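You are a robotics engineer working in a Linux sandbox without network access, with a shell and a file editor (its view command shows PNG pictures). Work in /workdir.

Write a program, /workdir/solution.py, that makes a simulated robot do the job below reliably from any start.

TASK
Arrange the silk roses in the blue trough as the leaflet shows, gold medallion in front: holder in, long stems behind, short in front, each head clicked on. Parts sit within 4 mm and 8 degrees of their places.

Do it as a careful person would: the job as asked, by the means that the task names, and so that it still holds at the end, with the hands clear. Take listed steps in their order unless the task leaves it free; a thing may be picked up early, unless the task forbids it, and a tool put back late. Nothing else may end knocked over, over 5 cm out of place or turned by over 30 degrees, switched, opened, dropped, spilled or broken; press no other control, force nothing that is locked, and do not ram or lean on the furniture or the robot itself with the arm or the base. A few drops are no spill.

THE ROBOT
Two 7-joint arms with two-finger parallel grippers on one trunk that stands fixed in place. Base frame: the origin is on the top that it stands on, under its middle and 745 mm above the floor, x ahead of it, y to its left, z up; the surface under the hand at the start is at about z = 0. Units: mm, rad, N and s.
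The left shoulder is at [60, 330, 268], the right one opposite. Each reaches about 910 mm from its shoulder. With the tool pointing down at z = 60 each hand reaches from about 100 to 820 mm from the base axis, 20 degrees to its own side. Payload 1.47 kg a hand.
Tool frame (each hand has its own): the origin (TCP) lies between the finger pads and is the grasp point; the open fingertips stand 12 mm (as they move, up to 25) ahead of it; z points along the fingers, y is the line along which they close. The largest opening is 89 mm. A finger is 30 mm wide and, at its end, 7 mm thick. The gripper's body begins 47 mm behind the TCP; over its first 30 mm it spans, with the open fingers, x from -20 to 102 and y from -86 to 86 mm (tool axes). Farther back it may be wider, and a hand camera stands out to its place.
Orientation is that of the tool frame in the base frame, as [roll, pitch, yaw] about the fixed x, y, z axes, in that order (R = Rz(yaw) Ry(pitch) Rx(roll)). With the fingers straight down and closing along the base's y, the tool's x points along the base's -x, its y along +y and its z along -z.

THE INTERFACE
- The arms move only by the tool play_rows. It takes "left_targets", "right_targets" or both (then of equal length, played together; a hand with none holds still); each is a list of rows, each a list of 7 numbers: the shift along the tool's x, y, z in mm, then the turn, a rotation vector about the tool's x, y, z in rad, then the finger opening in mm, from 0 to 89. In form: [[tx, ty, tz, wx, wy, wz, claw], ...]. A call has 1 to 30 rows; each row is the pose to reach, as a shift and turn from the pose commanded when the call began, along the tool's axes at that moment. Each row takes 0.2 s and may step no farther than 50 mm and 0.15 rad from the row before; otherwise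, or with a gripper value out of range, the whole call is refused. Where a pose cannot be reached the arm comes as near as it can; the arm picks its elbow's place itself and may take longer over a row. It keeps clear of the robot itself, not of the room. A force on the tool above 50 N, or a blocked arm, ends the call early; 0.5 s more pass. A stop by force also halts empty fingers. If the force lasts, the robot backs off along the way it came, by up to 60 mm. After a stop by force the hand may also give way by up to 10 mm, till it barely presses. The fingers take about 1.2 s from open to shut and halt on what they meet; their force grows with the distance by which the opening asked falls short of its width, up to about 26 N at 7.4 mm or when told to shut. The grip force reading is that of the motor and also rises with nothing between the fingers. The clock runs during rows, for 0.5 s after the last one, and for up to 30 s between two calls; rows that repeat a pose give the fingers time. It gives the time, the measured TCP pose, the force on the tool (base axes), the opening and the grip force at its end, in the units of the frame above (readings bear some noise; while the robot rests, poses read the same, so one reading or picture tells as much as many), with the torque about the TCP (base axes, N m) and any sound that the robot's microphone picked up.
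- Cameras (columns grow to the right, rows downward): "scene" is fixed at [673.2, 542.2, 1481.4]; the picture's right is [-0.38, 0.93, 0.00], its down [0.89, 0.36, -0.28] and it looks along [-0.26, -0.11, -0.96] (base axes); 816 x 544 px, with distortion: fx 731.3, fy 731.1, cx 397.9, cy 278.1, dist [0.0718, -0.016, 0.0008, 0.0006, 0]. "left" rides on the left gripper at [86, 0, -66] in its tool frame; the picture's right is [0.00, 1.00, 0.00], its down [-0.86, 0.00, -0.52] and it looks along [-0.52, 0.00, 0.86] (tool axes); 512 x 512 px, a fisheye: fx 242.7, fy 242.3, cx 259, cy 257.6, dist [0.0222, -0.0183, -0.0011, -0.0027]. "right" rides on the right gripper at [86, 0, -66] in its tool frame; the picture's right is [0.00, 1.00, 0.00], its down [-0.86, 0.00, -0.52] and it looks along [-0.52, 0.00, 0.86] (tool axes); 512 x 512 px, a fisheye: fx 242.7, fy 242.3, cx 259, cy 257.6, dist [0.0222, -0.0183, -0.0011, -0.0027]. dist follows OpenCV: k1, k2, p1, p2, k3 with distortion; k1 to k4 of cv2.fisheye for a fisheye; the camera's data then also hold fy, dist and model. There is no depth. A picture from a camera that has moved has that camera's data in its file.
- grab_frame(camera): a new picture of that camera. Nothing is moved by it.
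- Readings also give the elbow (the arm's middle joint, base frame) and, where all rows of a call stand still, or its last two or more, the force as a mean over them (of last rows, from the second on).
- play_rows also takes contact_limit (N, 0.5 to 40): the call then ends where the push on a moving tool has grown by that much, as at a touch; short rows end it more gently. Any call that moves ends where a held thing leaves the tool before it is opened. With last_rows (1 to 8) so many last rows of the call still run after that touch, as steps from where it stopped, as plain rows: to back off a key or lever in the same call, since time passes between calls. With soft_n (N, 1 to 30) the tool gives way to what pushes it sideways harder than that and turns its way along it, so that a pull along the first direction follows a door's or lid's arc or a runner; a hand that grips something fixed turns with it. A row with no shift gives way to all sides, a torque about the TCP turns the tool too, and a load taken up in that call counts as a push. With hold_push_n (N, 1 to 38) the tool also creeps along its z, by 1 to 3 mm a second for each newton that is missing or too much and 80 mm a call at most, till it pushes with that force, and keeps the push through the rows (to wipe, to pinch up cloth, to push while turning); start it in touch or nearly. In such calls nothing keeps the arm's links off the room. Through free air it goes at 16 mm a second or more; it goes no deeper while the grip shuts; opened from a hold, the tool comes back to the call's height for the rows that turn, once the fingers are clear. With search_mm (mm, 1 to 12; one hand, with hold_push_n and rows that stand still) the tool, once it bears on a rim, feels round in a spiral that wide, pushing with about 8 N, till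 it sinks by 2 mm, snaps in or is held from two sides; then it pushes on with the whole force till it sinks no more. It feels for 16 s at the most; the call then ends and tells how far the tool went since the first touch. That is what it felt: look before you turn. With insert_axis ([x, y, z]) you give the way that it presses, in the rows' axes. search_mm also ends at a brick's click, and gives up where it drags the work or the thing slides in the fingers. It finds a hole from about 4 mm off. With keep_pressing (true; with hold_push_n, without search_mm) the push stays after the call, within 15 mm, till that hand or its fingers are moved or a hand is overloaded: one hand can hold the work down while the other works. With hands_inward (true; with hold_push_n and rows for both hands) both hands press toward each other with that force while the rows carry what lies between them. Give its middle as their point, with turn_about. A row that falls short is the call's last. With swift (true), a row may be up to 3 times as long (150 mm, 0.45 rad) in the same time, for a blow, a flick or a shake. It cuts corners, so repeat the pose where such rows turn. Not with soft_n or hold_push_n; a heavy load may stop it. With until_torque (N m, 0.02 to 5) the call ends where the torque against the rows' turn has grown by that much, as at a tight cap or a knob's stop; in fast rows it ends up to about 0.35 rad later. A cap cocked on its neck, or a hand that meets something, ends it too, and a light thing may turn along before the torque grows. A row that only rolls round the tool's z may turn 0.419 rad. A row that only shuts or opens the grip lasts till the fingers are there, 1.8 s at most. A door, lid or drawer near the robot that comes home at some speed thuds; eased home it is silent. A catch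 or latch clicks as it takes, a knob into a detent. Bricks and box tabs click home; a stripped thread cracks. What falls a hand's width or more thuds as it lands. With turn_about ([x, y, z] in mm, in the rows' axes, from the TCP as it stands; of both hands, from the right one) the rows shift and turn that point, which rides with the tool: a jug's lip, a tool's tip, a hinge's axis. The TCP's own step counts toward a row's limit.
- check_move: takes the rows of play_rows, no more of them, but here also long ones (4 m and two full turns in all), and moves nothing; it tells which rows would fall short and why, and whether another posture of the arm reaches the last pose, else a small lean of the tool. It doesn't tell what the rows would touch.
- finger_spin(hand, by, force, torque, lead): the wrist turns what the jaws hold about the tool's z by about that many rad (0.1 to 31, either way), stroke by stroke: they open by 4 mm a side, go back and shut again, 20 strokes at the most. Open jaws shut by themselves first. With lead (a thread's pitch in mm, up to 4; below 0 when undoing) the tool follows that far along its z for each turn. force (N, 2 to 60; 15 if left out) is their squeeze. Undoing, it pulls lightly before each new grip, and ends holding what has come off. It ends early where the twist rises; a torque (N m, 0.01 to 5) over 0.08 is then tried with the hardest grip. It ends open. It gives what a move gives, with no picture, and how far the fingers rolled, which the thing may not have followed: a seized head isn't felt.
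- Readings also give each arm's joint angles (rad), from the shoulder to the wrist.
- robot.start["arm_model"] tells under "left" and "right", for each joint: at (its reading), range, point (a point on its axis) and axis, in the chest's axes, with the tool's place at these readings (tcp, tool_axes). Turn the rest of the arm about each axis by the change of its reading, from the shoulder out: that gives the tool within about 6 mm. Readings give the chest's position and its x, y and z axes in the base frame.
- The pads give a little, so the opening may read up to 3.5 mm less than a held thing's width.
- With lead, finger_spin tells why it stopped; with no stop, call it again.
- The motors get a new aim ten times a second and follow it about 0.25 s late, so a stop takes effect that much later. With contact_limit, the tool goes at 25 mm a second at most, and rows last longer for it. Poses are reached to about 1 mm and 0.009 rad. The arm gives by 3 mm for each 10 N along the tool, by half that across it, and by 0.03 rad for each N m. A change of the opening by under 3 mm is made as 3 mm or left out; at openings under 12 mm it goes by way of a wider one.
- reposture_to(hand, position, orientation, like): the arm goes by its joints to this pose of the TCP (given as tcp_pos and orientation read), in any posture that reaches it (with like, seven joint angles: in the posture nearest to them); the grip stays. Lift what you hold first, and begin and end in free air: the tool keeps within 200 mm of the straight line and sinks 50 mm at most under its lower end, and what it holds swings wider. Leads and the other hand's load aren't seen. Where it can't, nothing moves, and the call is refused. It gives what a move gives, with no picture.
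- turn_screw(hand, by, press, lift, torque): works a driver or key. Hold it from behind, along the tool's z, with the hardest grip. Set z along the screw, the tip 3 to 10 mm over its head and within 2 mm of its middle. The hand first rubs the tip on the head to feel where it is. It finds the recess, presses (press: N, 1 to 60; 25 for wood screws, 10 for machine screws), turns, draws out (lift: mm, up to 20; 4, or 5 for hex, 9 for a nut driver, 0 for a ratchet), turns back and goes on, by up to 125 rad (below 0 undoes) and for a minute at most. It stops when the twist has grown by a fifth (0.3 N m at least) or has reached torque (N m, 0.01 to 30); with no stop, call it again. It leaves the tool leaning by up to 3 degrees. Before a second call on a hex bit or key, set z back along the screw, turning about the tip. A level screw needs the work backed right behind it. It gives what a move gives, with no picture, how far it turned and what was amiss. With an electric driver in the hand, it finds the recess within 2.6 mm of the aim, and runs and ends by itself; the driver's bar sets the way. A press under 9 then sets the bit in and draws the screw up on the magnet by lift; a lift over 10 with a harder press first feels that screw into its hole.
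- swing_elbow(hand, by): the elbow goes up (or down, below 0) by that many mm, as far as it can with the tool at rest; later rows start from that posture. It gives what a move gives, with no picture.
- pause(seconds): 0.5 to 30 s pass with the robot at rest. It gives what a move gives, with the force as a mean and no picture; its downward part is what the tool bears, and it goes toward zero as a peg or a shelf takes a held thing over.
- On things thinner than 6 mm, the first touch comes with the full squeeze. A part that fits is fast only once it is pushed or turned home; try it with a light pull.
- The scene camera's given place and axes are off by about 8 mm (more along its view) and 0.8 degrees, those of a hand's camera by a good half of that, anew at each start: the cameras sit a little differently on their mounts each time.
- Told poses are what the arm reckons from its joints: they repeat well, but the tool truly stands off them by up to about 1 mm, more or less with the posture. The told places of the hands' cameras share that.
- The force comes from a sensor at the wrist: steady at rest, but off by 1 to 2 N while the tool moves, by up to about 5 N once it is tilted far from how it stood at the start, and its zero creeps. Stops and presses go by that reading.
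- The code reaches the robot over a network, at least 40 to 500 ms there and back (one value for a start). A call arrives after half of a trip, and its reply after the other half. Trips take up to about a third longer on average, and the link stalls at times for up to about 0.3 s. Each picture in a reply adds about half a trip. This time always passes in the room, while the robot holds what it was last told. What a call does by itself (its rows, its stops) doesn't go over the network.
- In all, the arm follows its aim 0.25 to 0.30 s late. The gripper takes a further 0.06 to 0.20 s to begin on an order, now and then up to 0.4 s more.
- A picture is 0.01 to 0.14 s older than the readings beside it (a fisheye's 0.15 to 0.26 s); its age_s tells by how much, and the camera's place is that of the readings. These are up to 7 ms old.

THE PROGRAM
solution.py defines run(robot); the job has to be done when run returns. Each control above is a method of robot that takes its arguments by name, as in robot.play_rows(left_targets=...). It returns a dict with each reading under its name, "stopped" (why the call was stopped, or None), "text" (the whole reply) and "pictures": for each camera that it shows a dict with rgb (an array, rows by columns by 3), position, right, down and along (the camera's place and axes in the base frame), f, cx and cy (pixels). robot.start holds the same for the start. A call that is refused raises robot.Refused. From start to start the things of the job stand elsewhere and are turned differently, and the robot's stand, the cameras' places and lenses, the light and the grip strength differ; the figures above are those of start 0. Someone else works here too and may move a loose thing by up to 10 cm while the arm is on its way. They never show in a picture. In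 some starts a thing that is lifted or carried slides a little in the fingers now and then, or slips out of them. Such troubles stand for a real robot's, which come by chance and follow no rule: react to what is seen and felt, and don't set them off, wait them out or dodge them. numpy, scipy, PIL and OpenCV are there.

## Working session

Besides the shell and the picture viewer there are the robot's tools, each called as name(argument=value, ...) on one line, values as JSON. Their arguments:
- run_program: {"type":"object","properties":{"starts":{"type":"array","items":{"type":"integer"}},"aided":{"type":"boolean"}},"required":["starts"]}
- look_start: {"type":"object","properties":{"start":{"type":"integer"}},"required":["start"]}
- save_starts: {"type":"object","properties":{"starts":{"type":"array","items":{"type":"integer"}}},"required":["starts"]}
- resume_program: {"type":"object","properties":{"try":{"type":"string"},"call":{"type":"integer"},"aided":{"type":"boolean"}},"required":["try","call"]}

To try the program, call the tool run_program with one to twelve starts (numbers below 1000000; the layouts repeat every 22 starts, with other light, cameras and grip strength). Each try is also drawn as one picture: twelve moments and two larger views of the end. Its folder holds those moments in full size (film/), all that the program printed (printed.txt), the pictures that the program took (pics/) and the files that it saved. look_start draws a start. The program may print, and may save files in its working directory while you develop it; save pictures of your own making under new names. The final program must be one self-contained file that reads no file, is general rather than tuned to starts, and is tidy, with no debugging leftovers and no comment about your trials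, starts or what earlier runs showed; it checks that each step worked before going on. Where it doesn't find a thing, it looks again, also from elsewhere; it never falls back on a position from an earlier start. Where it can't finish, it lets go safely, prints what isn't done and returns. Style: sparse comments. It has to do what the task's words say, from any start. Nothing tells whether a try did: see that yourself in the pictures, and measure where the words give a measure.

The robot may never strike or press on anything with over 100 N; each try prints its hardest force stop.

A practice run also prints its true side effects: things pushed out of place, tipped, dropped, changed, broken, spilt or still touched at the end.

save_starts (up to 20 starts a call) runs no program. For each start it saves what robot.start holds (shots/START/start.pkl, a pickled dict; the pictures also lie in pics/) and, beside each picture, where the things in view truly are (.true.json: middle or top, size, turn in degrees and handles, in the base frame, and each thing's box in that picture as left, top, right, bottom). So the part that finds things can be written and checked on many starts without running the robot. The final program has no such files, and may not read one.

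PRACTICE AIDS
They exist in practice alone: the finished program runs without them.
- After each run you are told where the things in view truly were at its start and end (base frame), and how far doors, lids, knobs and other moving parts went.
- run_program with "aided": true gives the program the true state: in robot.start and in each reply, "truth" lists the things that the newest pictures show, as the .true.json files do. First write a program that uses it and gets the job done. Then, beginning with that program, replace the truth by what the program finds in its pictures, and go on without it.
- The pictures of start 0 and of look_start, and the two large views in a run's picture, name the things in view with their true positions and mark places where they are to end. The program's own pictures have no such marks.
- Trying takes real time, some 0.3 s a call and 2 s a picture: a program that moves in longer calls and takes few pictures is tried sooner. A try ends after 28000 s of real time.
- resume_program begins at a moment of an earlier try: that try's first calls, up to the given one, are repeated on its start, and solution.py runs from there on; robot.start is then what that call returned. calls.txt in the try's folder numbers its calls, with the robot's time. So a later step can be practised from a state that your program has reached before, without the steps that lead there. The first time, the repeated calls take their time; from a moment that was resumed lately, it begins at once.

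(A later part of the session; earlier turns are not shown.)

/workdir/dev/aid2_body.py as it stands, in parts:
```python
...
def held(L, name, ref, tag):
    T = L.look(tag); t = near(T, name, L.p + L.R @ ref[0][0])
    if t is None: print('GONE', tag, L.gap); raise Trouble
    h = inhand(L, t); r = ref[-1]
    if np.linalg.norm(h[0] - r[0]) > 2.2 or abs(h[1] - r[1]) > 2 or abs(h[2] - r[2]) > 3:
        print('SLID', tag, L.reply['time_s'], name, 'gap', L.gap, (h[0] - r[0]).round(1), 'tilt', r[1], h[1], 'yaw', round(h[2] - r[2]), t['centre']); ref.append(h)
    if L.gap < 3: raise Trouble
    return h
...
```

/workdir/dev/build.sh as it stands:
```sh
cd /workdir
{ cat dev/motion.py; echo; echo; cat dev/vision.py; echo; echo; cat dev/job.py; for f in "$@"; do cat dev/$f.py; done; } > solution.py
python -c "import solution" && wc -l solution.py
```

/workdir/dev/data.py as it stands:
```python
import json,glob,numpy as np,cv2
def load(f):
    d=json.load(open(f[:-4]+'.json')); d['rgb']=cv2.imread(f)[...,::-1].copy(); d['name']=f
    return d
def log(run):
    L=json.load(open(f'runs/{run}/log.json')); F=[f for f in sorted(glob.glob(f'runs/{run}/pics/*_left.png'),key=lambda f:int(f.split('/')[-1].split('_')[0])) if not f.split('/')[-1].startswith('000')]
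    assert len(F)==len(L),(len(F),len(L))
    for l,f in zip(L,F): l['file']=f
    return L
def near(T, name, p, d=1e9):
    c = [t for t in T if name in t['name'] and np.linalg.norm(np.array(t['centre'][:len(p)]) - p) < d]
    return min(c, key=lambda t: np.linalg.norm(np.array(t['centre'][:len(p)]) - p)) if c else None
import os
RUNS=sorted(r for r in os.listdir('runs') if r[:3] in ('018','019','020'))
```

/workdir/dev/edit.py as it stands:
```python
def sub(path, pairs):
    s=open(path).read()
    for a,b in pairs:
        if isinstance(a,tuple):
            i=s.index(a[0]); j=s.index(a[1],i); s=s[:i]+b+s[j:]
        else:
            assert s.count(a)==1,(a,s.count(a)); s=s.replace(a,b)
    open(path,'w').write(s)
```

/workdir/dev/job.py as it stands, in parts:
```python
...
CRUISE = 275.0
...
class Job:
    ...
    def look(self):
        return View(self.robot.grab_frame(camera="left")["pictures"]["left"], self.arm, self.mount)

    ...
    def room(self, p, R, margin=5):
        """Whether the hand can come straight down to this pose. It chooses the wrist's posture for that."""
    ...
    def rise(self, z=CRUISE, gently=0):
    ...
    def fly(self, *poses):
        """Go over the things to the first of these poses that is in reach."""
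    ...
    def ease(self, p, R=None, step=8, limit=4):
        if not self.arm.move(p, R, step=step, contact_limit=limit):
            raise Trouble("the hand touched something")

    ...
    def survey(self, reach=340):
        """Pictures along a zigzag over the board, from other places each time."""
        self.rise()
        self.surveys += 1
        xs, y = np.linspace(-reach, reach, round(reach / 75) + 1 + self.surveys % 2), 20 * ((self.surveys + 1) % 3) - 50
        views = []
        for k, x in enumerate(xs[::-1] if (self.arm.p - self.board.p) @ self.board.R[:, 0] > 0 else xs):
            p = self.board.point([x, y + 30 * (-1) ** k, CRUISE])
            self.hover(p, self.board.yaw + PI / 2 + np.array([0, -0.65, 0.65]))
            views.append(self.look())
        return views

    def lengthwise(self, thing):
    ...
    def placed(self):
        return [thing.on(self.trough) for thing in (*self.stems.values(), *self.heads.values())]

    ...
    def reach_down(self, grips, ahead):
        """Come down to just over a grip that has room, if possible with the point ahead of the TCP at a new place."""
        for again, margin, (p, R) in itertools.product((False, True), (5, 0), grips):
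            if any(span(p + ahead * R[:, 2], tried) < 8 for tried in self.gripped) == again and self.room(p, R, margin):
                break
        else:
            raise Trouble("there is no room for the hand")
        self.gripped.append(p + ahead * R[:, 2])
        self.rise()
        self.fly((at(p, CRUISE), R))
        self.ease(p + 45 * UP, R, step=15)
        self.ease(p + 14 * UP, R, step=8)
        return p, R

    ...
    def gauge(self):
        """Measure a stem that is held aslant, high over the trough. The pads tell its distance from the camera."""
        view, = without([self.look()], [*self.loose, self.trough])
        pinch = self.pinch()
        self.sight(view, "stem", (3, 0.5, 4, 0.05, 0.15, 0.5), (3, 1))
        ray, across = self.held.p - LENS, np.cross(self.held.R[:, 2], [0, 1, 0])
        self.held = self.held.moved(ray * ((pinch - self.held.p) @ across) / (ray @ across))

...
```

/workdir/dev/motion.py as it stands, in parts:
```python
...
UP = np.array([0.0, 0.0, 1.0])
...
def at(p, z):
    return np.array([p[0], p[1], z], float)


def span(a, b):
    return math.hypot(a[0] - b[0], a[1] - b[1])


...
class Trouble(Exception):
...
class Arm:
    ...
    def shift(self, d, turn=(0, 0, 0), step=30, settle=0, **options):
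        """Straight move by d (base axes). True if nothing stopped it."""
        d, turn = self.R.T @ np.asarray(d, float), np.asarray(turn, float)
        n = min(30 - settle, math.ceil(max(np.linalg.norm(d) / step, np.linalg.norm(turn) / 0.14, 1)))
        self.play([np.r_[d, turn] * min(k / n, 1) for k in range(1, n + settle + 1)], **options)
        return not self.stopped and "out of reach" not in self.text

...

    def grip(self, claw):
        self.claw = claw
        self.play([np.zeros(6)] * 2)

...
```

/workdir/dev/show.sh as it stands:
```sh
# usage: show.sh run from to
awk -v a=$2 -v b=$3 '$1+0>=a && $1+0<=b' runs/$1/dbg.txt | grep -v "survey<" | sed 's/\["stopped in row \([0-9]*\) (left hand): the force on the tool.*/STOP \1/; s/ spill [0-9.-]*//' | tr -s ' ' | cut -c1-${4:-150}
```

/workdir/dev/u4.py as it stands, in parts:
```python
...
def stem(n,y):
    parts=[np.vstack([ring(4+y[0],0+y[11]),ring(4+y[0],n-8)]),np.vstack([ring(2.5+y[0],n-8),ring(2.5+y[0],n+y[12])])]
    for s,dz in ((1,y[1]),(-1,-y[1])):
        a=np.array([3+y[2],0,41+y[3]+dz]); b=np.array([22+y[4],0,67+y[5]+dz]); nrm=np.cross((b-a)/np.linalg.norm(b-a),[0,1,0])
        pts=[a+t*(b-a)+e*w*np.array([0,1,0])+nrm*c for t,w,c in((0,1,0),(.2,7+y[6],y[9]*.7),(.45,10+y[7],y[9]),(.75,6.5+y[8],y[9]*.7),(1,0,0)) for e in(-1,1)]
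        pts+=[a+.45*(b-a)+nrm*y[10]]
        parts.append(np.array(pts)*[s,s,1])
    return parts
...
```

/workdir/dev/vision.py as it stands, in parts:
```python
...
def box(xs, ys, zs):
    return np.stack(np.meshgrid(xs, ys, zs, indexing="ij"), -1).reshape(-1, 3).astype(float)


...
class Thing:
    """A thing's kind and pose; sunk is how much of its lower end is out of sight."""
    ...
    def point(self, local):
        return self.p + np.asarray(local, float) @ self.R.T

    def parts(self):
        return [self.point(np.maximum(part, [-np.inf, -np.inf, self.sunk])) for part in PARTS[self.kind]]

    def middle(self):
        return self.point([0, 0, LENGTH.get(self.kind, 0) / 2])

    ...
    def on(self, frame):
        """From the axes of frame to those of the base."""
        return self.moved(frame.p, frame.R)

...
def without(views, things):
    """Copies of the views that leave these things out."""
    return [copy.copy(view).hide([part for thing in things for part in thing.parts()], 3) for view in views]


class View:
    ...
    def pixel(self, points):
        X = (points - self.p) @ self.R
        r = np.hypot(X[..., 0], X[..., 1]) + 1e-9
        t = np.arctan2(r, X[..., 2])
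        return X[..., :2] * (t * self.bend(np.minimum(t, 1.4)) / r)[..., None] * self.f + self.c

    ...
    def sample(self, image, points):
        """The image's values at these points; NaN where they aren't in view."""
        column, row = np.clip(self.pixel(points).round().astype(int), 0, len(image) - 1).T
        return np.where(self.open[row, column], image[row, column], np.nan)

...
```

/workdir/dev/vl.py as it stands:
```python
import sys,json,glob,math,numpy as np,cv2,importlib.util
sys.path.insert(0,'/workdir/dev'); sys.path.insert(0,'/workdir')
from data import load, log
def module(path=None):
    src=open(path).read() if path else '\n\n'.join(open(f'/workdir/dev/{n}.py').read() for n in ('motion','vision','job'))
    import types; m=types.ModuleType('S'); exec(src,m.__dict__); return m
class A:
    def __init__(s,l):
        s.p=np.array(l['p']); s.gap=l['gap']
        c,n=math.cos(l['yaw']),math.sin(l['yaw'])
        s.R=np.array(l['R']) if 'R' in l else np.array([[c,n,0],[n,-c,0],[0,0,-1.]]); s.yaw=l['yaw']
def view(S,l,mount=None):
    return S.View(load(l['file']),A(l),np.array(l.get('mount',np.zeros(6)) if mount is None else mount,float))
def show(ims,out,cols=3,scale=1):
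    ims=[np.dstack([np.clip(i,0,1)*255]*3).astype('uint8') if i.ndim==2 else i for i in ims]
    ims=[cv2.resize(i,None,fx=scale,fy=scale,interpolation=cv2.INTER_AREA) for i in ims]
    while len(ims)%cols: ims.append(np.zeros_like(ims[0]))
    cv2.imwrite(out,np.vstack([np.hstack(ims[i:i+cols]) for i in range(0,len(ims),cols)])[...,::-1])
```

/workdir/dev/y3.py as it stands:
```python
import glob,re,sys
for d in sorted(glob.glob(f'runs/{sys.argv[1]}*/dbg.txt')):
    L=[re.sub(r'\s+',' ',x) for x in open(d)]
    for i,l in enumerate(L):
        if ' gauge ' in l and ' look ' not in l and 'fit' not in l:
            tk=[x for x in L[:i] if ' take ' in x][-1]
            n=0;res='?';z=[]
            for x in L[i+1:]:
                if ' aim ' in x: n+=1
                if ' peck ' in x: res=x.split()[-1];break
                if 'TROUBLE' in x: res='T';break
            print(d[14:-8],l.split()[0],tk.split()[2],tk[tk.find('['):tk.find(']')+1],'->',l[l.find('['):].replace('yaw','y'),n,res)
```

```bash
cd /workdir/dev; cp motion.py motion_v4.bak; cat > /tmp/e.py <<'E'
from edit import sub
sub('motion.py',[
('''    def grip(self, claw):
''','''    def can_move(self, p):
        """Whether a straight move to p stays in reach and off the robot itself."""
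        row = [float(v) for v in (*self.R.T @ (p - self.p), 0, 0, 0, self.claw)]
        return "fall short" not in self.robot.check_move(**{f"{self.side}_targets": [row]})["text"]

    def grip(self, claw):
''')])
sub('job.py',[
(('''        for again, margin, (p, R) in''','''        self.ease(p + 45 * UP, R, step=15)'''),
'''        self.rise()
        for again, margin, (p, R) in itertools.product((False, True), (5, 0), grips):
            if any(span(p + ahead * R[:, 2], tried) < 8 for tried in self.gripped) == again and self.room(p, R, margin):
                self.fly((at(p, CRUISE), R))
                if self.arm.can_move(p - 5 * UP):
                    break
        else:
            raise Trouble("there is no room for the hand")
        self.gripped.append(p + ahead * R[:, 2])
'''),
('''        view, = without([self.look()], [*self.loose, self.trough])
        pinch = self.pinch()
''','''        arm, pinch = self.arm, self.pinch()
        for aside in (30, -60, 90, -120, 0):
            view, = without([self.look()], [*self.loose, *self.placed(), self.trough])
            foot = self.held.on(arm).point(box((-8, 8), (-8, 8), (-10, 0, 15)))
            if np.isfinite(view.sample(view.light, foot)).all() or not aside:
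                break
            arm.shift(aside * arm.R[:, 1], step=20)
'''),
('''        """Measure a stem that is held aslant, high over the trough. The pads tell its distance from the camera."""''',
'''        """Measure a stem that is held aslant, with nothing green behind its foot. The pads tell how far off it is."""'''),
])
E
PYTHONPATH=. python /tmp/e.py; cd ..; sh dev/build.sh dbg drop; cat > dev/y4.py <<'E'
from vl import *
S=module()
L=log('071_start1017'); ims=[]
for l in L:
    if l['tag'].startswith('gauge') and l['t'] in (684.0,950.5,2011.1): ims.append(load(l['file'])['rgb'][100:420,96:416])
show(ims,'/tmp/a.png',3,1.2)
E
python dev/y4.py
```

```text
1520 solution.py
```

View /tmp/a.png

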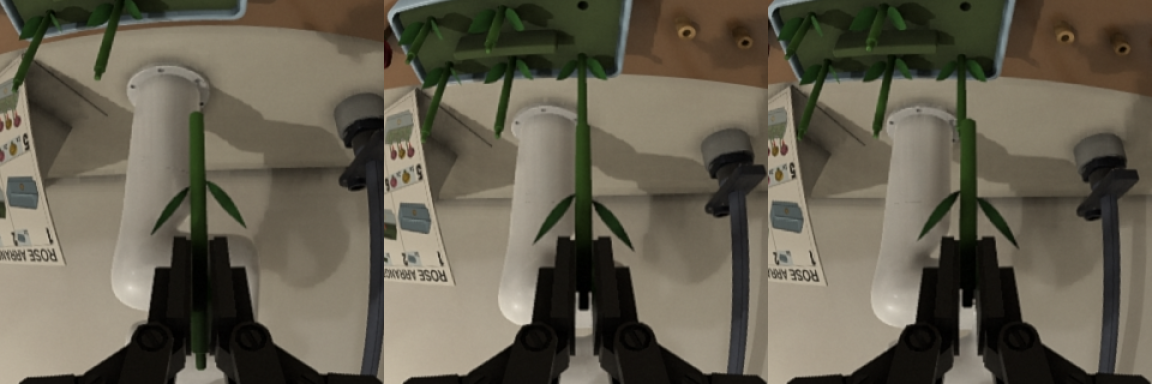

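run_program(starts=[1004,1006,3,1017,1020], aided=true)

```text
start 1004: the program ran to its end; ended at 1747 s after 1050 calls; force stops 0; side effects: none; picture: runs/073_start1004/film.png
truly, at the start (base frame, mm): blue flower trough middle [311.0, 327.0, 47.0], turned 91.0 degrees; green stem holder middle [456.0, 330.0, 43.0], turned 91.0 degrees; long rose stem middle [281.0, -21.0, 22.0], turned 55.0 degrees; long rose stem middle [291.0, 72.0, 73.0], turned -179.0 degrees; long rose stem middle [289.0, 147.0, 73.0], turned -179.0 degrees; short rose stem middle [422.0, -1.0, 56.0], turned -179.0 degrees; short rose stem middle [421.0, 74.0, 56.0], turned -179.0 degrees; short rose stem middle [419.0, 149.0, 56.0], turned -179.0 degrees; white silk rose middle [411.0, 586.0, 42.0], turned 91.0 degrees; red silk rose middle [292.0, 502.0, 42.0], turned 91.0 degrees; white silk rose middle [289.0, 666.0, 42.0], turned 91.0 degrees; pink silk rose middle [412.0, 504.0, 42.0], turned 91.0 degrees; yellow silk rose middle [409.0, 668.0, 42.0], turned 91.0 degrees; pink silk rose middle [291.0, 584.0, 42.0], turned 91.0 degrees; rose leaflet middle [9.0, 658.0, 133.0], turned 89.0 degrees; brown work board middle [356.0, 328.0, 16.0], turned 91.0 degrees
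truly, at the end (base frame, mm): blue flower trough middle [311.0, 327.0, 47.0], turned 91.0 degrees; green stem holder middle [310.0, 328.0, 70.0], turned 91.0 degrees; long rose stem middle [281.0, 394.0, 108.0], turned -90.0 degrees; long rose stem middle [281.0, 328.0, 108.0], turned 91.0 degrees; long rose stem middle [282.0, 262.0, 108.0], turned 94.0 degrees; short rose stem middle [337.0, 394.0, 91.0], turned 91.0 degrees; short rose stem middle [338.0, 263.0, 91.0], turned 91.0 degrees; short rose stem middle [338.0, 328.0, 91.0], turned 91.0 degrees; white silk rose middle [411.0, 586.0, 42.0], turned 91.0 degrees; red silk rose middle [292.0, 502.0, 42.0], turned 91.0 degrees; white silk rose middle [289.0, 666.0, 42.0], turned 91.0 degrees; pink silk rose middle [412.0, 504.0, 42.0], turned 91.0 degrees; yellow silk rose middle [409.0, 668.0, 42.0], turned 91.0 degrees; pink silk rose middle [291.0, 584.0, 42.0], turned 91.0 degrees; brown work board middle [356.0, 328.0, 16.0], turned 91.0 degrees
long stem: it slipped out of the fingers (long)
short stem: it slipped out of the fingers (short)
short stem: the stem doesn't go into its hole

start 1006: the program ran to its end; ended at 5057 s after 2656 calls; force stops 0; side effects: none; picture: runs/073_start1006/film.png
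truly, at the start (base frame, mm): blue flower trough middle [300.0, 312.0, 47.0], turned 90.0 degrees; green stem holder middle [445.0, 312.0, 43.0], turned 90.0 degrees; long rose stem middle [276.0, -19.0, 73.0], turned -180.0 degrees; long rose stem middle [276.0, 56.0, 73.0], turned -180.0 degrees; long rose stem middle [275.0, 131.0, 73.0], turned -180.0 degrees; short rose stem middle [471.0, -80.0, 11.0], turned 58.0 degrees; short rose stem middle [406.0, 57.0, 56.0], turned -180.0 degrees; short rose stem middle [405.0, 132.0, 56.0], turned -180.0 degrees; white silk rose middle [404.0, 569.0, 42.0], turned 90.0 degrees; red silk rose middle [284.0, 486.0, 42.0], turned 90.0 degrees; white silk rose middle [283.0, 650.0, 42.0], turned 90.0 degrees; pink silk rose middle [404.0, 487.0, 42.0], turned 90.0 degrees; yellow silk rose middle [403.0, 651.0, 42.0], turned 90.0 degrees; pink silk rose middle [284.0, 568.0, 42.0], turned 90.0 degrees; brown work board middle [345.0, 312.0, 16.0], turned 90.0 degrees
truly, at the end (base frame, mm): blue flower trough middle [300.0, 311.0, 47.0], turned 90.0 degrees; green stem holder middle [298.0, 311.0, 70.0], turned 90.0 degrees; long rose stem middle [270.0, 377.0, 108.0], turned 89.0 degrees; long rose stem middle [270.0, 244.0, 108.0], turned -90.0 degrees; long rose stem middle [269.0, 311.0, 108.0], turned 90.0 degrees; short rose stem middle [326.0, 245.0, 91.0], turned 92.0 degrees; short rose stem middle [325.0, 376.0, 91.0], turned -90.0 degrees; short rose stem middle [326.0, 310.0, 91.0], turned 90.0 degrees; white silk rose middle [404.0, 569.0, 42.0], turned 90.0 degrees; red silk rose middle [284.0, 486.0, 42.0], turned 90.0 degrees; white silk rose middle [283.0, 650.0, 42.0], turned 90.0 degrees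; pink silk rose middle [404.0, 487.0, 42.0], turned 90.0 degrees; yellow silk rose middle [403.0, 651.0, 42.0], turned 90.0 degrees; pink silk rose middle [284.0, 568.0, 42.0], turned 90.0 degrees; brown work board middle [345.0, 312.0, 16.0], turned 90.0 degrees
long stem: it slipped out of the fingers (long)
short stem: it slipped out of the fingers (short)
short stem: it slipped out of the fingers (short)
short stem: the arm met something on its way
short stem: the stem doesn't go into its hole
short stem: the stem doesn't go into its hole
short stem: the stem doesn't go into its hole
short stem: the stem doesn't go into its hole
short stem: there is no room for the hand at the hole
short stem: the stem doesn't go into its hole

start 3: the program ran to its end; ended at 1057 s after 532 calls; force stops 0; side effects: none; picture: runs/073_start3/film.png
truly, at the start (base frame, mm): blue flower trough middle [307.0, 272.0, 47.0], turned 89.0 degrees; green stem holder middle [452.0, 270.0, 43.0], turned 89.0 degrees; long rose stem middle [278.0, -58.0, 73.0], turned 179.0 degrees; long rose stem middle [279.0, 17.0, 73.0], turned 179.0 degrees; long rose stem middle [280.0, 92.0, 73.0], turned 179.0 degrees; short rose stem middle [408.0, -59.0, 56.0], turned 179.0 degrees; short rose stem middle [409.0, 16.0, 56.0], turned 179.0 degrees; short rose stem middle [410.0, 91.0, 56.0], turned 179.0 degrees; white silk rose middle [414.0, 528.0, 42.0], turned 89.0 degrees; red silk rose middle [293.0, 447.0, 42.0], turned 89.0 degrees; white silk rose middle [295.0, 611.0, 42.0], turned 89.0 degrees; pink silk rose middle [413.0, 446.0, 42.0], turned 89.0 degrees; yellow silk rose middle [415.0, 610.0, 42.0], turned 89.0 degrees; pink silk rose middle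 [294.0, 529.0, 42.0], turned 89.0 degrees; brown work board middle [352.0, 271.0, 16.0], turned 89.0 degrees; rose leaflet middle [11.0, 619.0, 133.0], turned 72.0 degrees
truly, at the end (base frame, mm): blue flower trough middle [307.0, 272.0, 47.0], turned 90.0 degrees; green stem holder middle [309.0, 270.0, 70.0], turned 90.0 degrees; long rose stem middle [281.0, 205.0, 108.0], turned 87.0 degrees; long rose stem middle [281.0, 337.0, 108.0], turned 90.0 degrees; long rose stem middle [280.0, 271.0, 108.0], turned 90.0 degrees; short rose stem middle [337.0, 336.0, 91.0], turned 90.0 degrees; short rose stem middle [337.0, 270.0, 91.0], turned 90.0 degrees; short rose stem middle [336.0, 205.0, 91.0], turned -90.0 degrees; white silk rose middle [414.0, 528.0, 42.0], turned 89.0 degrees; red silk rose middle [293.0, 447.0, 42.0], turned 89.0 degrees; white silk rose middle [295.0, 611.0, 42.0], turned 89.0 degrees; pink silk rose middle [413.0, 446.0, 42.0], turned 89.0 degrees; yellow silk rose middle [415.0, 610.0, 42.0], turned 89.0 degrees; pink silk rose middle [294.0, 529.0, 42.0], turned 89.0 degrees; brown work board middle [352.0, 271.0, 16.0], turned 89.0 degrees
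long stem: it slipped out of the fingers (long)
short stem: it slipped out of the fingers (short)
short stem: it slipped out of the fingers (short)
short stem: the fingers don't get down beside the stem

start 1017: the program ran to its end; ended at 2472 s after 1474 calls; force stops 0; side effects: none; picture: runs/073_start1017/film.png
truly, at the start (base frame, mm): blue flower trough middle [303.0, 328.0, 47.0], turned 86.0 degrees; green stem holder middle [448.0, 319.0, 43.0], turned 86.0 degrees; long rose stem middle [257.0, 0.0, 73.0], turned 176.0 degrees; long rose stem middle [261.0, 75.0, 73.0], turned 176.0 degrees; long rose stem middle [266.0, 150.0, 73.0], turned 176.0 degrees; short rose stem middle [386.0, -8.0, 56.0], turned 176.0 degrees; short rose stem middle [391.0, 67.0, 56.0], turned 176.0 degrees; short rose stem middle [396.0, 142.0, 56.0], turned 176.0 degrees; white silk rose middle [425.0, 578.0, 42.0], turned 86.0 degrees; red silk rose middle [299.0, 504.0, 42.0], turned 86.0 degrees; white silk rose middle [310.0, 667.0, 42.0], turned 86.0 degrees; pink silk rose middle [419.0, 496.0, 42.0], turned 86.0 degrees; yellow silk rose middle [430.0, 660.0, 42.0], turned 86.0 degrees; pink silk rose middle [305.0, 586.0, 42.0], turned 86.0 degrees; brown work board middle [348.0, 325.0, 16.0], turned 86.0 degrees; rose leaflet middle [-4.0, 623.0, 133.0], turned 104.0 degrees
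truly, at the end (base frame, mm): blue flower trough middle [303.0, 328.0, 47.0], turned 86.0 degrees; green stem holder middle [302.0, 327.0, 70.0], turned 86.0 degrees; long rose stem middle [279.0, 396.0, 108.0], turned 86.0 degrees; long rose stem middle [269.0, 263.0, 108.0], turned -97.0 degrees; long rose stem middle [273.0, 330.0, 108.0], turned -95.0 degrees; short rose stem middle [326.0, 260.0, 91.0], turned 88.0 degrees; short rose stem middle [335.0, 391.0, 91.0], turned 86.0 degrees; short rose stem middle [330.0, 325.0, 91.0], turned 86.0 degrees; white silk rose middle [425.0, 578.0, 42.0], turned 86.0 degrees; red silk rose middle [299.0, 504.0, 42.0], turned 86.0 degrees; white silk rose middle [310.0, 667.0, 42.0], turned 86.0 degrees; pink silk rose middle [419.0, 496.0, 42.0], turned 86.0 degrees; yellow silk rose middle [430.0, 660.0, 42.0], turned 86.0 degrees; pink silk rose middle [305.0, 585.0, 42.0], turned 86.0 degrees; brown work board middle [348.0, 325.0, 16.0], turned 86.0 degrees
long stem: it slipped out of the fingers (long)
long stem: it slipped out of the fingers (long)
short stem: it slipped out of the fingers (short)
short stem: the stem doesn't go into its hole
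short stem: the stem doesn't go into its hole

start 1020: the program ran to its end; ended at 1671 s after 1125 calls; force stops 0; side effects: none; picture: runs/073_start1020/film.png
truly, at the start (base frame, mm): blue flower trough middle [307.0, 278.0, 47.0], turned 90.0 degrees; green stem holder middle [452.0, 278.0, 43.0], turned 90.0 degrees; long rose stem middle [283.0, -52.0, 73.0], turned -180.0 degrees; long rose stem middle [283.0, 23.0, 73.0], turned -180.0 degrees; long rose stem middle [283.0, 98.0, 73.0], turned -180.0 degrees; short rose stem middle [413.0, -52.0, 56.0], turned -180.0 degrees; short rose stem middle [413.0, 23.0, 56.0], turned -180.0 degrees; short rose stem middle [413.0, 98.0, 56.0], turned -180.0 degrees; white silk rose middle [411.0, 535.0, 42.0], turned 90.0 degrees; red silk rose middle [291.0, 453.0, 42.0], turned 90.0 degrees; white silk rose middle [291.0, 617.0, 42.0], turned 90.0 degrees; pink silk rose middle [411.0, 453.0, 42.0], turned 90.0 degrees; yellow silk rose middle [411.0, 617.0, 42.0], turned 90.0 degrees; pink silk rose middle [291.0, 535.0, 42.0], turned 90.0 degrees; brown work board middle [352.0, 278.0, 16.0], turned 90.0 degrees
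truly, at the end (base frame, mm): blue flower trough middle [307.0, 278.0, 47.0], turned 90.0 degrees; green stem holder middle [307.0, 279.0, 70.0], turned 90.0 degrees; long rose stem middle [279.0, 213.0, 108.0], turned 90.0 degrees; long rose stem middle [278.0, 345.0, 108.0], turned 89.0 degrees; long rose stem middle [279.0, 278.0, 108.0], turned 90.0 degrees; short rose stem middle [334.0, 344.0, 91.0], turned 91.0 degrees; short rose stem middle [335.0, 278.0, 91.0], turned 91.0 degrees; short rose stem middle [335.0, 213.0, 91.0], turned -89.0 degrees; white silk rose middle [411.0, 535.0, 42.0], turned 90.0 degrees; red silk rose middle [291.0, 453.0, 42.0], turned 90.0 degrees; white silk rose middle [291.0, 617.0, 42.0], turned 90.0 degrees; pink silk rose middle [411.0, 453.0, 42.0], turned 90.0 degrees; yellow silk rose middle [411.0, 617.0, 42.0], turned 90.0 degrees; pink silk rose middle [291.0, 535.0, 42.0], turned 90.0 degrees; brown work board middle [352.0, 278.0, 16.0], turned 90.0 degrees
long stem: it slipped out of the fingers (long)
short stem: it slipped out of the fingers (short)
short stem: the stem doesn't go into its hole
```

```bash
cd /workdir; python dev/y3.py 073
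```

```text
1004 318.0 long [49.06 -0. 89.49] -> [44.95 0.61 91.4 ] err [ 2.44 -0.51 0.34] y 12.8 tilt 2.8/2  1 True
1004 537.5 long [48.13 0. 93.2 ] -> [45.62 1.98 93.86] err [0.87 0.72 0.3 ] y 177.0 tilt 2.1/1  4 True
1004 895.7 short [44.21 -0. 84.01] -> [45.94 0.43 79.75] err [ 3.41 -0.54 0.91] y -0.2 tilt 2.4/0  8 False
1004 949.0 short [44.21 -0. 84.01] -> [44.59 0.9 81.2 ] err [ 3.37 -0.77 0.35] y -0.3 tilt 2.8/5  20 False
1004 1066.0 short [44.21 -0. 84.01] -> [42.97 0.74 81.97] err [ 3.61 -0.68 0.44] y -1.0 tilt 3.0/4  38 False
1004 1498.1 short [44.25 -0. 83.93] -> [44.89 2.03 80.88] err [ 2.67 -0.1 1.62] y 179.5 tilt 2.5/1  8 False
1004 1552.9 short [44.25 -0. 83.93] -> [47.77 1. 78.88] err [4.27 0.24 1.67] y -179.8 tilt 2.0/3  20 False
1004 1669.4 short [44.25 -0. 83.93] -> [42.72 0.79 82.36] err [2.42 0.46 1.49] y -179.2 tilt 5.0/5  4 True
1006 568.9 long [47.89 -0. 91.53] -> [44.48 -1.87 90.61] err [1.39 0.14 0.52] y 4.1 tilt 1.6/1  1 True
1006 992.0 short [43.49 -0. 84.5 ] -> [44.23 -1.57 77.83] err [ 4.02 -0.02 2.97] y 0.2 tilt 3.3/1  8 False
1006 1060.3 short [43.49 -0. 84.5 ] -> [42.68 -0.89 80.23] err [3.59 0.83 1.56] y 0.3 tilt 1.6/3  8 True
1006 1374.7 short [44.24 0. 83.98] -> [45.52 -1.64 79.42] err [4.22 0.25 0.39] y -0.8 tilt 2.8/1  8 False
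1006 1440.5 short [44.24 0. 83.98] -> [45.07 -0.54 77.81] err [4.27 0.75 2.44] y -0.9 tilt 1.3/3  20 False
1006 1591.4 short [44.24 0. 83.98] -> [45.18 -0.67 78.65] err [4.46 0.34 1.08] y -0.8 tilt 0.7/3  38 False
1006 2093.7 short [43.87 -0. 84.09] -> [44.08 -1.49 79.9 ] err [3.51 0.22 0.78] y 0.1 tilt 1.7/1  8 False
1006 2161.1 short [43.87 -0. 84.09] -> [43.48 -1.05 80.43] err [3.03 0.96 0.87] y 0.4 tilt 1.9/3  20 False
1006 2311.5 short [43.87 -0. 84.09] -> [44.03 -1. 79.54] err [4.74 0.04 1.39] y 0.2 tilt 0.3/3  38 False
1006 2724.5 short [44.54 0. 83.51] -> [45.48 -1.43 79.26] err [4.46 0.95 1.21] y 0.1 tilt 2.4/1  8 False
1006 2791.8 short [44.54 0. 83.51] -> [45.95 -0.34 77.47] err [4.92 0.15 1.74] y 0.1 tilt 0.3/3  20 False
1006 2943.3 short [44.54 0. 83.51] -> [44.83 -0.32 78.55] err [4.9 0.49 1.88] y 0.6 tilt 1.4/4  38 False
1006 3450.3 short [43.92 0. 83.43] -> [46.09 -1.7 77.08] err [4.95 0.28 1.64] y 0.1 tilt 4.1/1  8 False
1006 3514.6 short [43.92 0. 83.43] -> [43.2 -0.88 79.28] err [4.48 0.27 1.29] y 0.2 tilt 3.7/5  20 False
1006 3664.1 short [43.92 0. 83.43] -> [43.84 -0.93 78.67] err [4.13 0.01 1.32] y 0.6 tilt 0.4/2  38 False
1006 4259.8 short [44.26 0. 83.63] -> [44.5 -0.74 79.71] err [4.3 0.63 1.4 ] y -1.8 tilt 1.7/0  8 False
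1006 4330.2 short [44.26 0. 83.63] -> [44.25 -0.5 79.73] err [4.52 0.62 0.83] y -1.6 tilt 1.1/3  20 False
1006 4469.4 short [44.26 0. 83.63] -> [41.29 -0.71 81.96] err [3.42 0.15 1.16] y -1.5 tilt 3.4/5  38 False
1006 4964.5 short [44.77 -0. 83.93] -> [43.81 -0.62 80.82] err [2.95 1.39 1.73] y 178.2 tilt 1.2/2  2 True
1017 369.8 long [47.91 0. 92.41] -> [45.3 -1.07 89.25] err [1.91 1.03 1.87] y 1.0 tilt 0.2/0  8 False
1017 425.5 long [47.91 0. 92.41] -> [45.23 -0.89 89.37] err [2.03 0.63 1.66] y 1.3 tilt 0.5/1  20 False
1017 543.7 long [47.91 0. 92.41] -> [44.78 -0.53 90.22] err [1.98 0.09 0.81] y 1.3 tilt 0.9/1  5 True
1017 875.0 long [49.04 0. 91.42] -> [46.2 -2.58 89.84] err [2.09 1. 0.82] y 2.2 tilt 1.7/1  1 True
1017 1151.7 short [43.78 -0. 83.94] -> [45.33 -1.58 77.74] err [3.9 0.3 1.86] y -1.7 tilt 3.7/0  8 False
1017 1208.7 short [43.78 -0. 83.94] -> [44.6 -1.35 78.54] err [3.62 0.4 0.98] y -1.6 tilt 1.7/5  20 False
1017 1328.9 short [43.78 -0. 83.94] -> [44.55 -1.12 78.33] err [3.61 0.31 0.99] y -1.1 tilt 0.8/4  38 False
1017 1766.8 short [43.41 -0. 84.49] -> [44.99 -1.08 78.61] err [4.57 0.42 1.41] y -0.8 tilt 3.4/0  8 False
1017 1824.5 short [43.41 -0. 84.49] -> [44.53 -0.59 79.17] err [4.42 0.49 1.18] y -0.9 tilt 1.6/5  20 False
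1017 1953.1 short [43.41 -0. 84.49] -> [43.47 -0.64 79.83] err [4.98 1. 1.55] y -0.6 tilt 1.8/5  38 False
1017 2405.0 short [43.99 0. 84.09] -> [43.03 0.11 79.93] err [3.21 1.75 2.23] y 178.2 tilt 2.5/0  1 True
1020 696.4 short [43.78 0. 83.95] -> [45.37 -0.52 77.51] err [ 4.32 -0.29 2.65] y 2.4 tilt 4.1/1  8 False
1020 754.7 short [43.78 0. 83.95] -> [46.54 -0.28 76.97] err [4.54 0.07 2.28] y 2.0 tilt 1.4/2  20 False
1020 872.8 short [43.78 0. 83.95] -> [45.97 -0.78 76.43] err [ 5.84 -0.67 2.24] y 4.1 tilt 0.6/5  38 False
1020 1221.1 short [43.06 -0. 84.25] -> [43.7 -0.3 80.2] err [ 3.41 -0.36 0.8 ] y -3.8 tilt 1.9/1  8 False
1020 1279.4 short [43.06 -0. 84.25] -> [41.64 0.6 81.61] err [2.66 0.18 0.94] y -4.2 tilt 3.2/6  20 False
1020 1401.6 short [43.06 -0. 84.25] -> [37.36 0.38 84.55] err [ 2.51 -0.77 0.55] y -5.2 tilt 5.1/7  34 True
3 477.8 long [47.17 -0. 92.55] -> [44.03 0.86 94. ] err [ 0.01 1.22 -0.17] y -176.8 tilt 2.8/1  1 True
3 968.6 short [46.38 -0. 80.36] -> [27.65 -7.61 92.13] err [3.22 1.33 0.07] y 22.8 tilt 16.8/12  1 True
```

```bash
cd /workdir; sh dev/show.sh 073_start1004 885 952 130 | grep -v "^ *[0-9.]* sight"; cat > dev/y4.py <<'E'
from vl import *
import data
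S=module()
np.set_printoptions(precision=1,suppress=True,linewidth=200)
L=log('073_start1004'); ims=[]
for i,l in enumerate(L):
    if 890<l['t']<955 and l['held']:
        a=A(l); held=S.Thing(l['held'][0],l['held'][1],np.array(l['held'][2])); stem=held.on(a)
        T=data.near(l['truth'],'rose stem',stem.middle()); H=data.near(l['truth'],'holder',stem.middle())
        print(i,l['tag'],l['t'],a.p,stem.middle(),T['centre'],T['tilt'],T['foot_top_z'],H and (H['centre'],H['yaw']))
        if l['tag'].startswith('gauge') and len(ims)<2 or l['tag'].startswith('put') and len(ims)<3:
            v=view(S,l); im=cv2.resize(load(l['file'])['rgb'],None,fx=3,fy=3,interpolation=cv2.INTER_CUBIC)
            st=stem if not l['tag'].startswith('gauge') else S.Thing(held.kind,L[i+1]['held'][1],np.array(L[i+1]['held'][2])).on(a)
            for part in st.parts(): cv2.polylines(im,[cv2.convexHull((v.pixel(part)*3+1).round().astype(np.int32))],True,(255,0,0),1)
            ims.append(im[450:1080,600:960])
show(ims,'/tmp/a.png',3,1)
E
python dev/y4.py
```

```text
 885.8 take short [44.21 -0. 84.01] gap 7.9
 890.3 lift [-1. 0. -0.4]
 890.3 grip_fallen tool z [-0. 0.75 -0.66] held z [-0.57 0. -0.82] q [ 0.33 -0.02 0.21 1.99 -0.69 1.67 2.22]
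 894.5 look 93 track<approach [352.3 261.1 294.9] 0.02 7.9
 894.5 fit refit_trough trough [313.28 327.17 0. ] d [1.99 0.61 0. ] dyaw 0.5 share 0.98 err [2.28 0.17 0. ] yaw 0.5 tilt 0.0/0
 894.5 spot_hole [340.83 261. 80. ]
 895.7 look 94 gauge<g [352.7 260.9 293.1] 0.01 7.9
 895.7 fit sight short [343.11 260.65 200.47] d [ 2.68 -0.41 1.51] dyaw 1.6 share 0.93 err [ 2.21 -0.55 -0.07] yaw 1.4 tilt 2.4/0
 895.7 gauge held [45.94 0.43 79.75] err [ 3.41 -0.54 0.91] yaw -0.2 tilt 2.4/0
 900.5 look 95 put_stem<g [352.5 261.6 199.1] 0.01 7.9
 900.5 spot_hole [340.48 260.67 80. ]
 904.7 aim [340.97 260.38 87.18]
 906.7 X [353.3 261.7 170. ] [ 0.5 -0.2 0.1] STOP 7
 910.9 aim [339.81 260.21 81.86]
 912.3 X [352.2 261.7 169.6] [ 0.5 -0.2 0. ] STOP 3
 916.5 aim [338.48 261.25 82.92]
 917.8 X [351.2 261.6 169.9] [ 0.5 -0.2 -0.1] STOP 3
 921.0 aim [341.43 260.81 82.66]
 922.4 X [353.4 261.7 169.8] [ 0.4 -0.3 -0.1] STOP 4
 926.5 aim [340.34 261.9 83.3 ]
 928.0 X [352.9 262.3 169.7] [ 0.4 -0.4 -0.3] STOP 4
 932.2 aim [339.93 260.34 81.76]
 933.5 X [352.2 260.8 170. ] [ 0.4 -0.4 0. ] STOP 3
 935.5 aim [340.91 261.61 83.45]
 937.0 X [353.2 262.6 169.8] [ 0.4 -0.4 0. ] STOP 4
 941.2 aim [341.41 260.01 82.55]
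 942.6 X [353.8 261.1 169.7] [ 0.4 -0.4 -0.1] STOP 4
 943.6 peck False
 949.0 look 96 gauge<g [352.4 260.9 290.1] 0.01 7.9
 949.0 fit sight short [333.43 260.1 197. ] d [-6.29 -0.53 -3.37] dyaw 1.5 share 0.92 err [ 0.69 -0.8 -1.55] yaw 1.2 tilt 2.8/5
 949.0 gauge held [44.59 0.9 81.2 ] err [ 3.37 -0.77 0.35] yaw -0.3 tilt 2.8/5
93 track<approach 894.5 [352.3 261.1 294.9] [341.  260.9 247.1] [339.0, 261.0, 248.0] 1 [201.0, 295.0] ([310.0, 327.0, 70.0], 91.0)
94 gauge<g 895.7 [352.7 260.9 293.1] [340.8 260.9 245.5] [339.0, 261.0, 247.0] 0 [201.0, 294.0] ([310.0, 327.0, 70.0], 91.0)
95 put_stem<g 900.5 [352.5 261.6 199.1] [340.7 260.9 154.3] [337.0, 261.0, 154.0] 2 [107.0, 200.0] ([310.0, 327.0, 70.0], 91.0)
96 gauge<g 949.0 [352.4 260.9 290.1] [339.9 260.4 246.9] [335.0, 261.0, 245.0] 5 [198.0, 292.0] ([310.0, 327.0, 70.0], 91.0)
97 put_stem<g 953.6 [352.9 261.  200.1] [341.1 260.2 154.7] [338.0, 261.0, 154.0] 2 [107.0, 201.0] ([310.0, 327.0, 70.0], 91.0)
```

View /tmp/a.png

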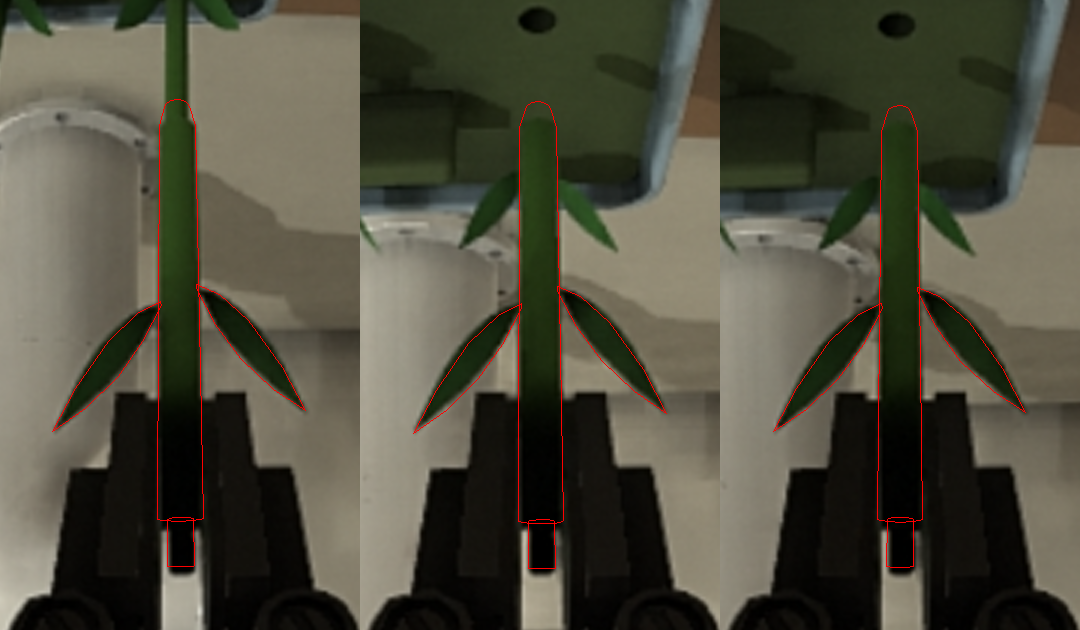

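```bash
cd /workdir; sh dev/show.sh 073_start1017 365 424 130 | grep -v "^ *[0-9.]* sight"; sh dev/show.sh 073_start1017 543 590 130 | grep -v "^ *[0-9.]* sight"; sed -i "s/073_start1004/073_start1017/; s/890<l\['t'\]<955/365<l['t']<430/" dev/y4.py; python dev/y4.py
```

```text
 368.4 look 44 track<approach [294.7 328.5 301.7] -0.07 8.1
 368.4 fit refit_trough trough [304.98 328.8 0. ] d [1.12 0.6 0. ] dyaw 0.2 share 1.00 err [ 1.98 0.8 -0. ] yaw 0.3 tilt 0.0/0
 368.4 spot_hole [279.45 330.98 80. ]
 369.8 look 45 gauge<g [299. 330. 303.1] -0.07 8.1
 369.8 fit sight long [270.22 332.93 197.49] d [-9.69 1.79 -3.29] dyaw -2.4 share 0.88 err [-7.75 1.75 -5.51] yaw -1.5 tilt 0.2/0
 369.8 gauge held [45.3 -1.07 89.25] err [1.91 1.03 1.87] yaw 1.0 tilt 0.2/0
 374.9 look 46 put_stem<g [298.6 329.7 205.9] -0.06 8.1
 374.9 spot_hole [275.92 330.1 80. ]
 379.3 aim [276.17 330. 86.97]
 381.3 X [295. 327.8 177.8] [ 0.2 -0.8 0.9] STOP 6
 384.6 aim [275.78 330.05 81.83]
 386.0 X [295. 328.2 177.7] [ 0.3 -0.4 0.2] STOP 3
 390.4 aim [274.96 329.57 82.59]
 391.8 X [293.1 328.1 177.6] [-0.1 -0.4 0.6] STOP 3
 396.2 aim [276.88 330.34 82.99]
 397.8 X [296.2 328.4 177.9] [ 0.1 -0.5 0.4] STOP 4
 402.2 aim [276.17 330.63 82.77]
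 403.7 X [295. 328.8 177.7] [ 0.4 -0.3 0.9] STOP 4
 405.9 aim [275.26 329.24 82.95]
 407.4 X [294.4 327.8 177.7] [ 0.2 -0.4 0. ] STOP 3
 411.8 aim [276.66 329.64 81.85]
 413.2 X [295.6 328. 177.5] [-0.1 0. 0. ] STOP 3
 417.6 aim [275.79 328.91 81.7 ]
 419.1 X [295.3 326.6 177.8] [-0.1 -0.3 0.7] STOP 4
 420.0 peck False
 543.7 look 49 gauge<g [294.5 328.3 298.4] -0.06 8.1
 543.7 fit sight long [265.13 330.77 193.16] d [-10.24 0.31 -7.45] dyaw -2.4 share 0.88 err [-6.83 0.66 -5.85] yaw -1.1 tilt 0.9/1
 543.7 gauge held [44.78 -0.53 90.22] err [1.98 0.09 0.81] yaw 1.3 tilt 0.9/1
 548.6 look 50 put_stem<g [294.9 328.2 206. ] -0.06 8.1
 548.6 spot_hole [275.92 330.1 80. ]
 553.1 aim [276.29 329.69 86.34]
 555.2 X [295. 328.2 176.8] [ 0.4 -0.5 -0.4] STOP 7
 559.6 aim [276.06 329.48 82.58]
 560.9 X [294.7 329. 177.4] [-0.3 -0.1 -0.2] STOP 3
 565.3 aim [276.04 330.35 83.55]
 567.0 X [294.5 328. 176.4] [-0.1 -0.4 -0.4] STOP 4
 571.4 aim [277.11 330.06 80.38]
 572.7 X [296.1 328.6 176.5] [ 0.1 -0.1 -0.1] STOP 3
 577.2 aim [275.71 330.34 81.88]
 581.2 X [294.8 329.1 143.7] [0.2 0. 0.8] STOP 8
 583.8 peck True
 583.8 put_stem 
44 track<approach 368.4 [294.7 328.5 301.7] [275.6 329.7 263.4] [274.0, 330.0, 266.0] 0 [202.0, 330.0] ([305.0, 328.0, 70.0], 86.0)
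45 gauge<g 369.8 [299.  330.  303.1] [279.9 331.2 264.8] [278.0, 331.0, 267.0] 0 [203.0, 331.0] ([305.0, 328.0, 70.0], 86.0)
46 put_stem<g 374.9 [298.6 329.7 205.9] [279.5 331.6 171.7] [278.0, 331.0, 170.0] 0 [106.0, 234.0] ([305.0, 328.0, 70.0], 86.0)
47 gauge<g 425.5 [295.4 327.6 297.8] [276.2 329.5 264.1] [274.0, 329.0, 262.0] 1 [198.0, 326.0] ([305.0, 328.0, 70.0], 86.0)
```

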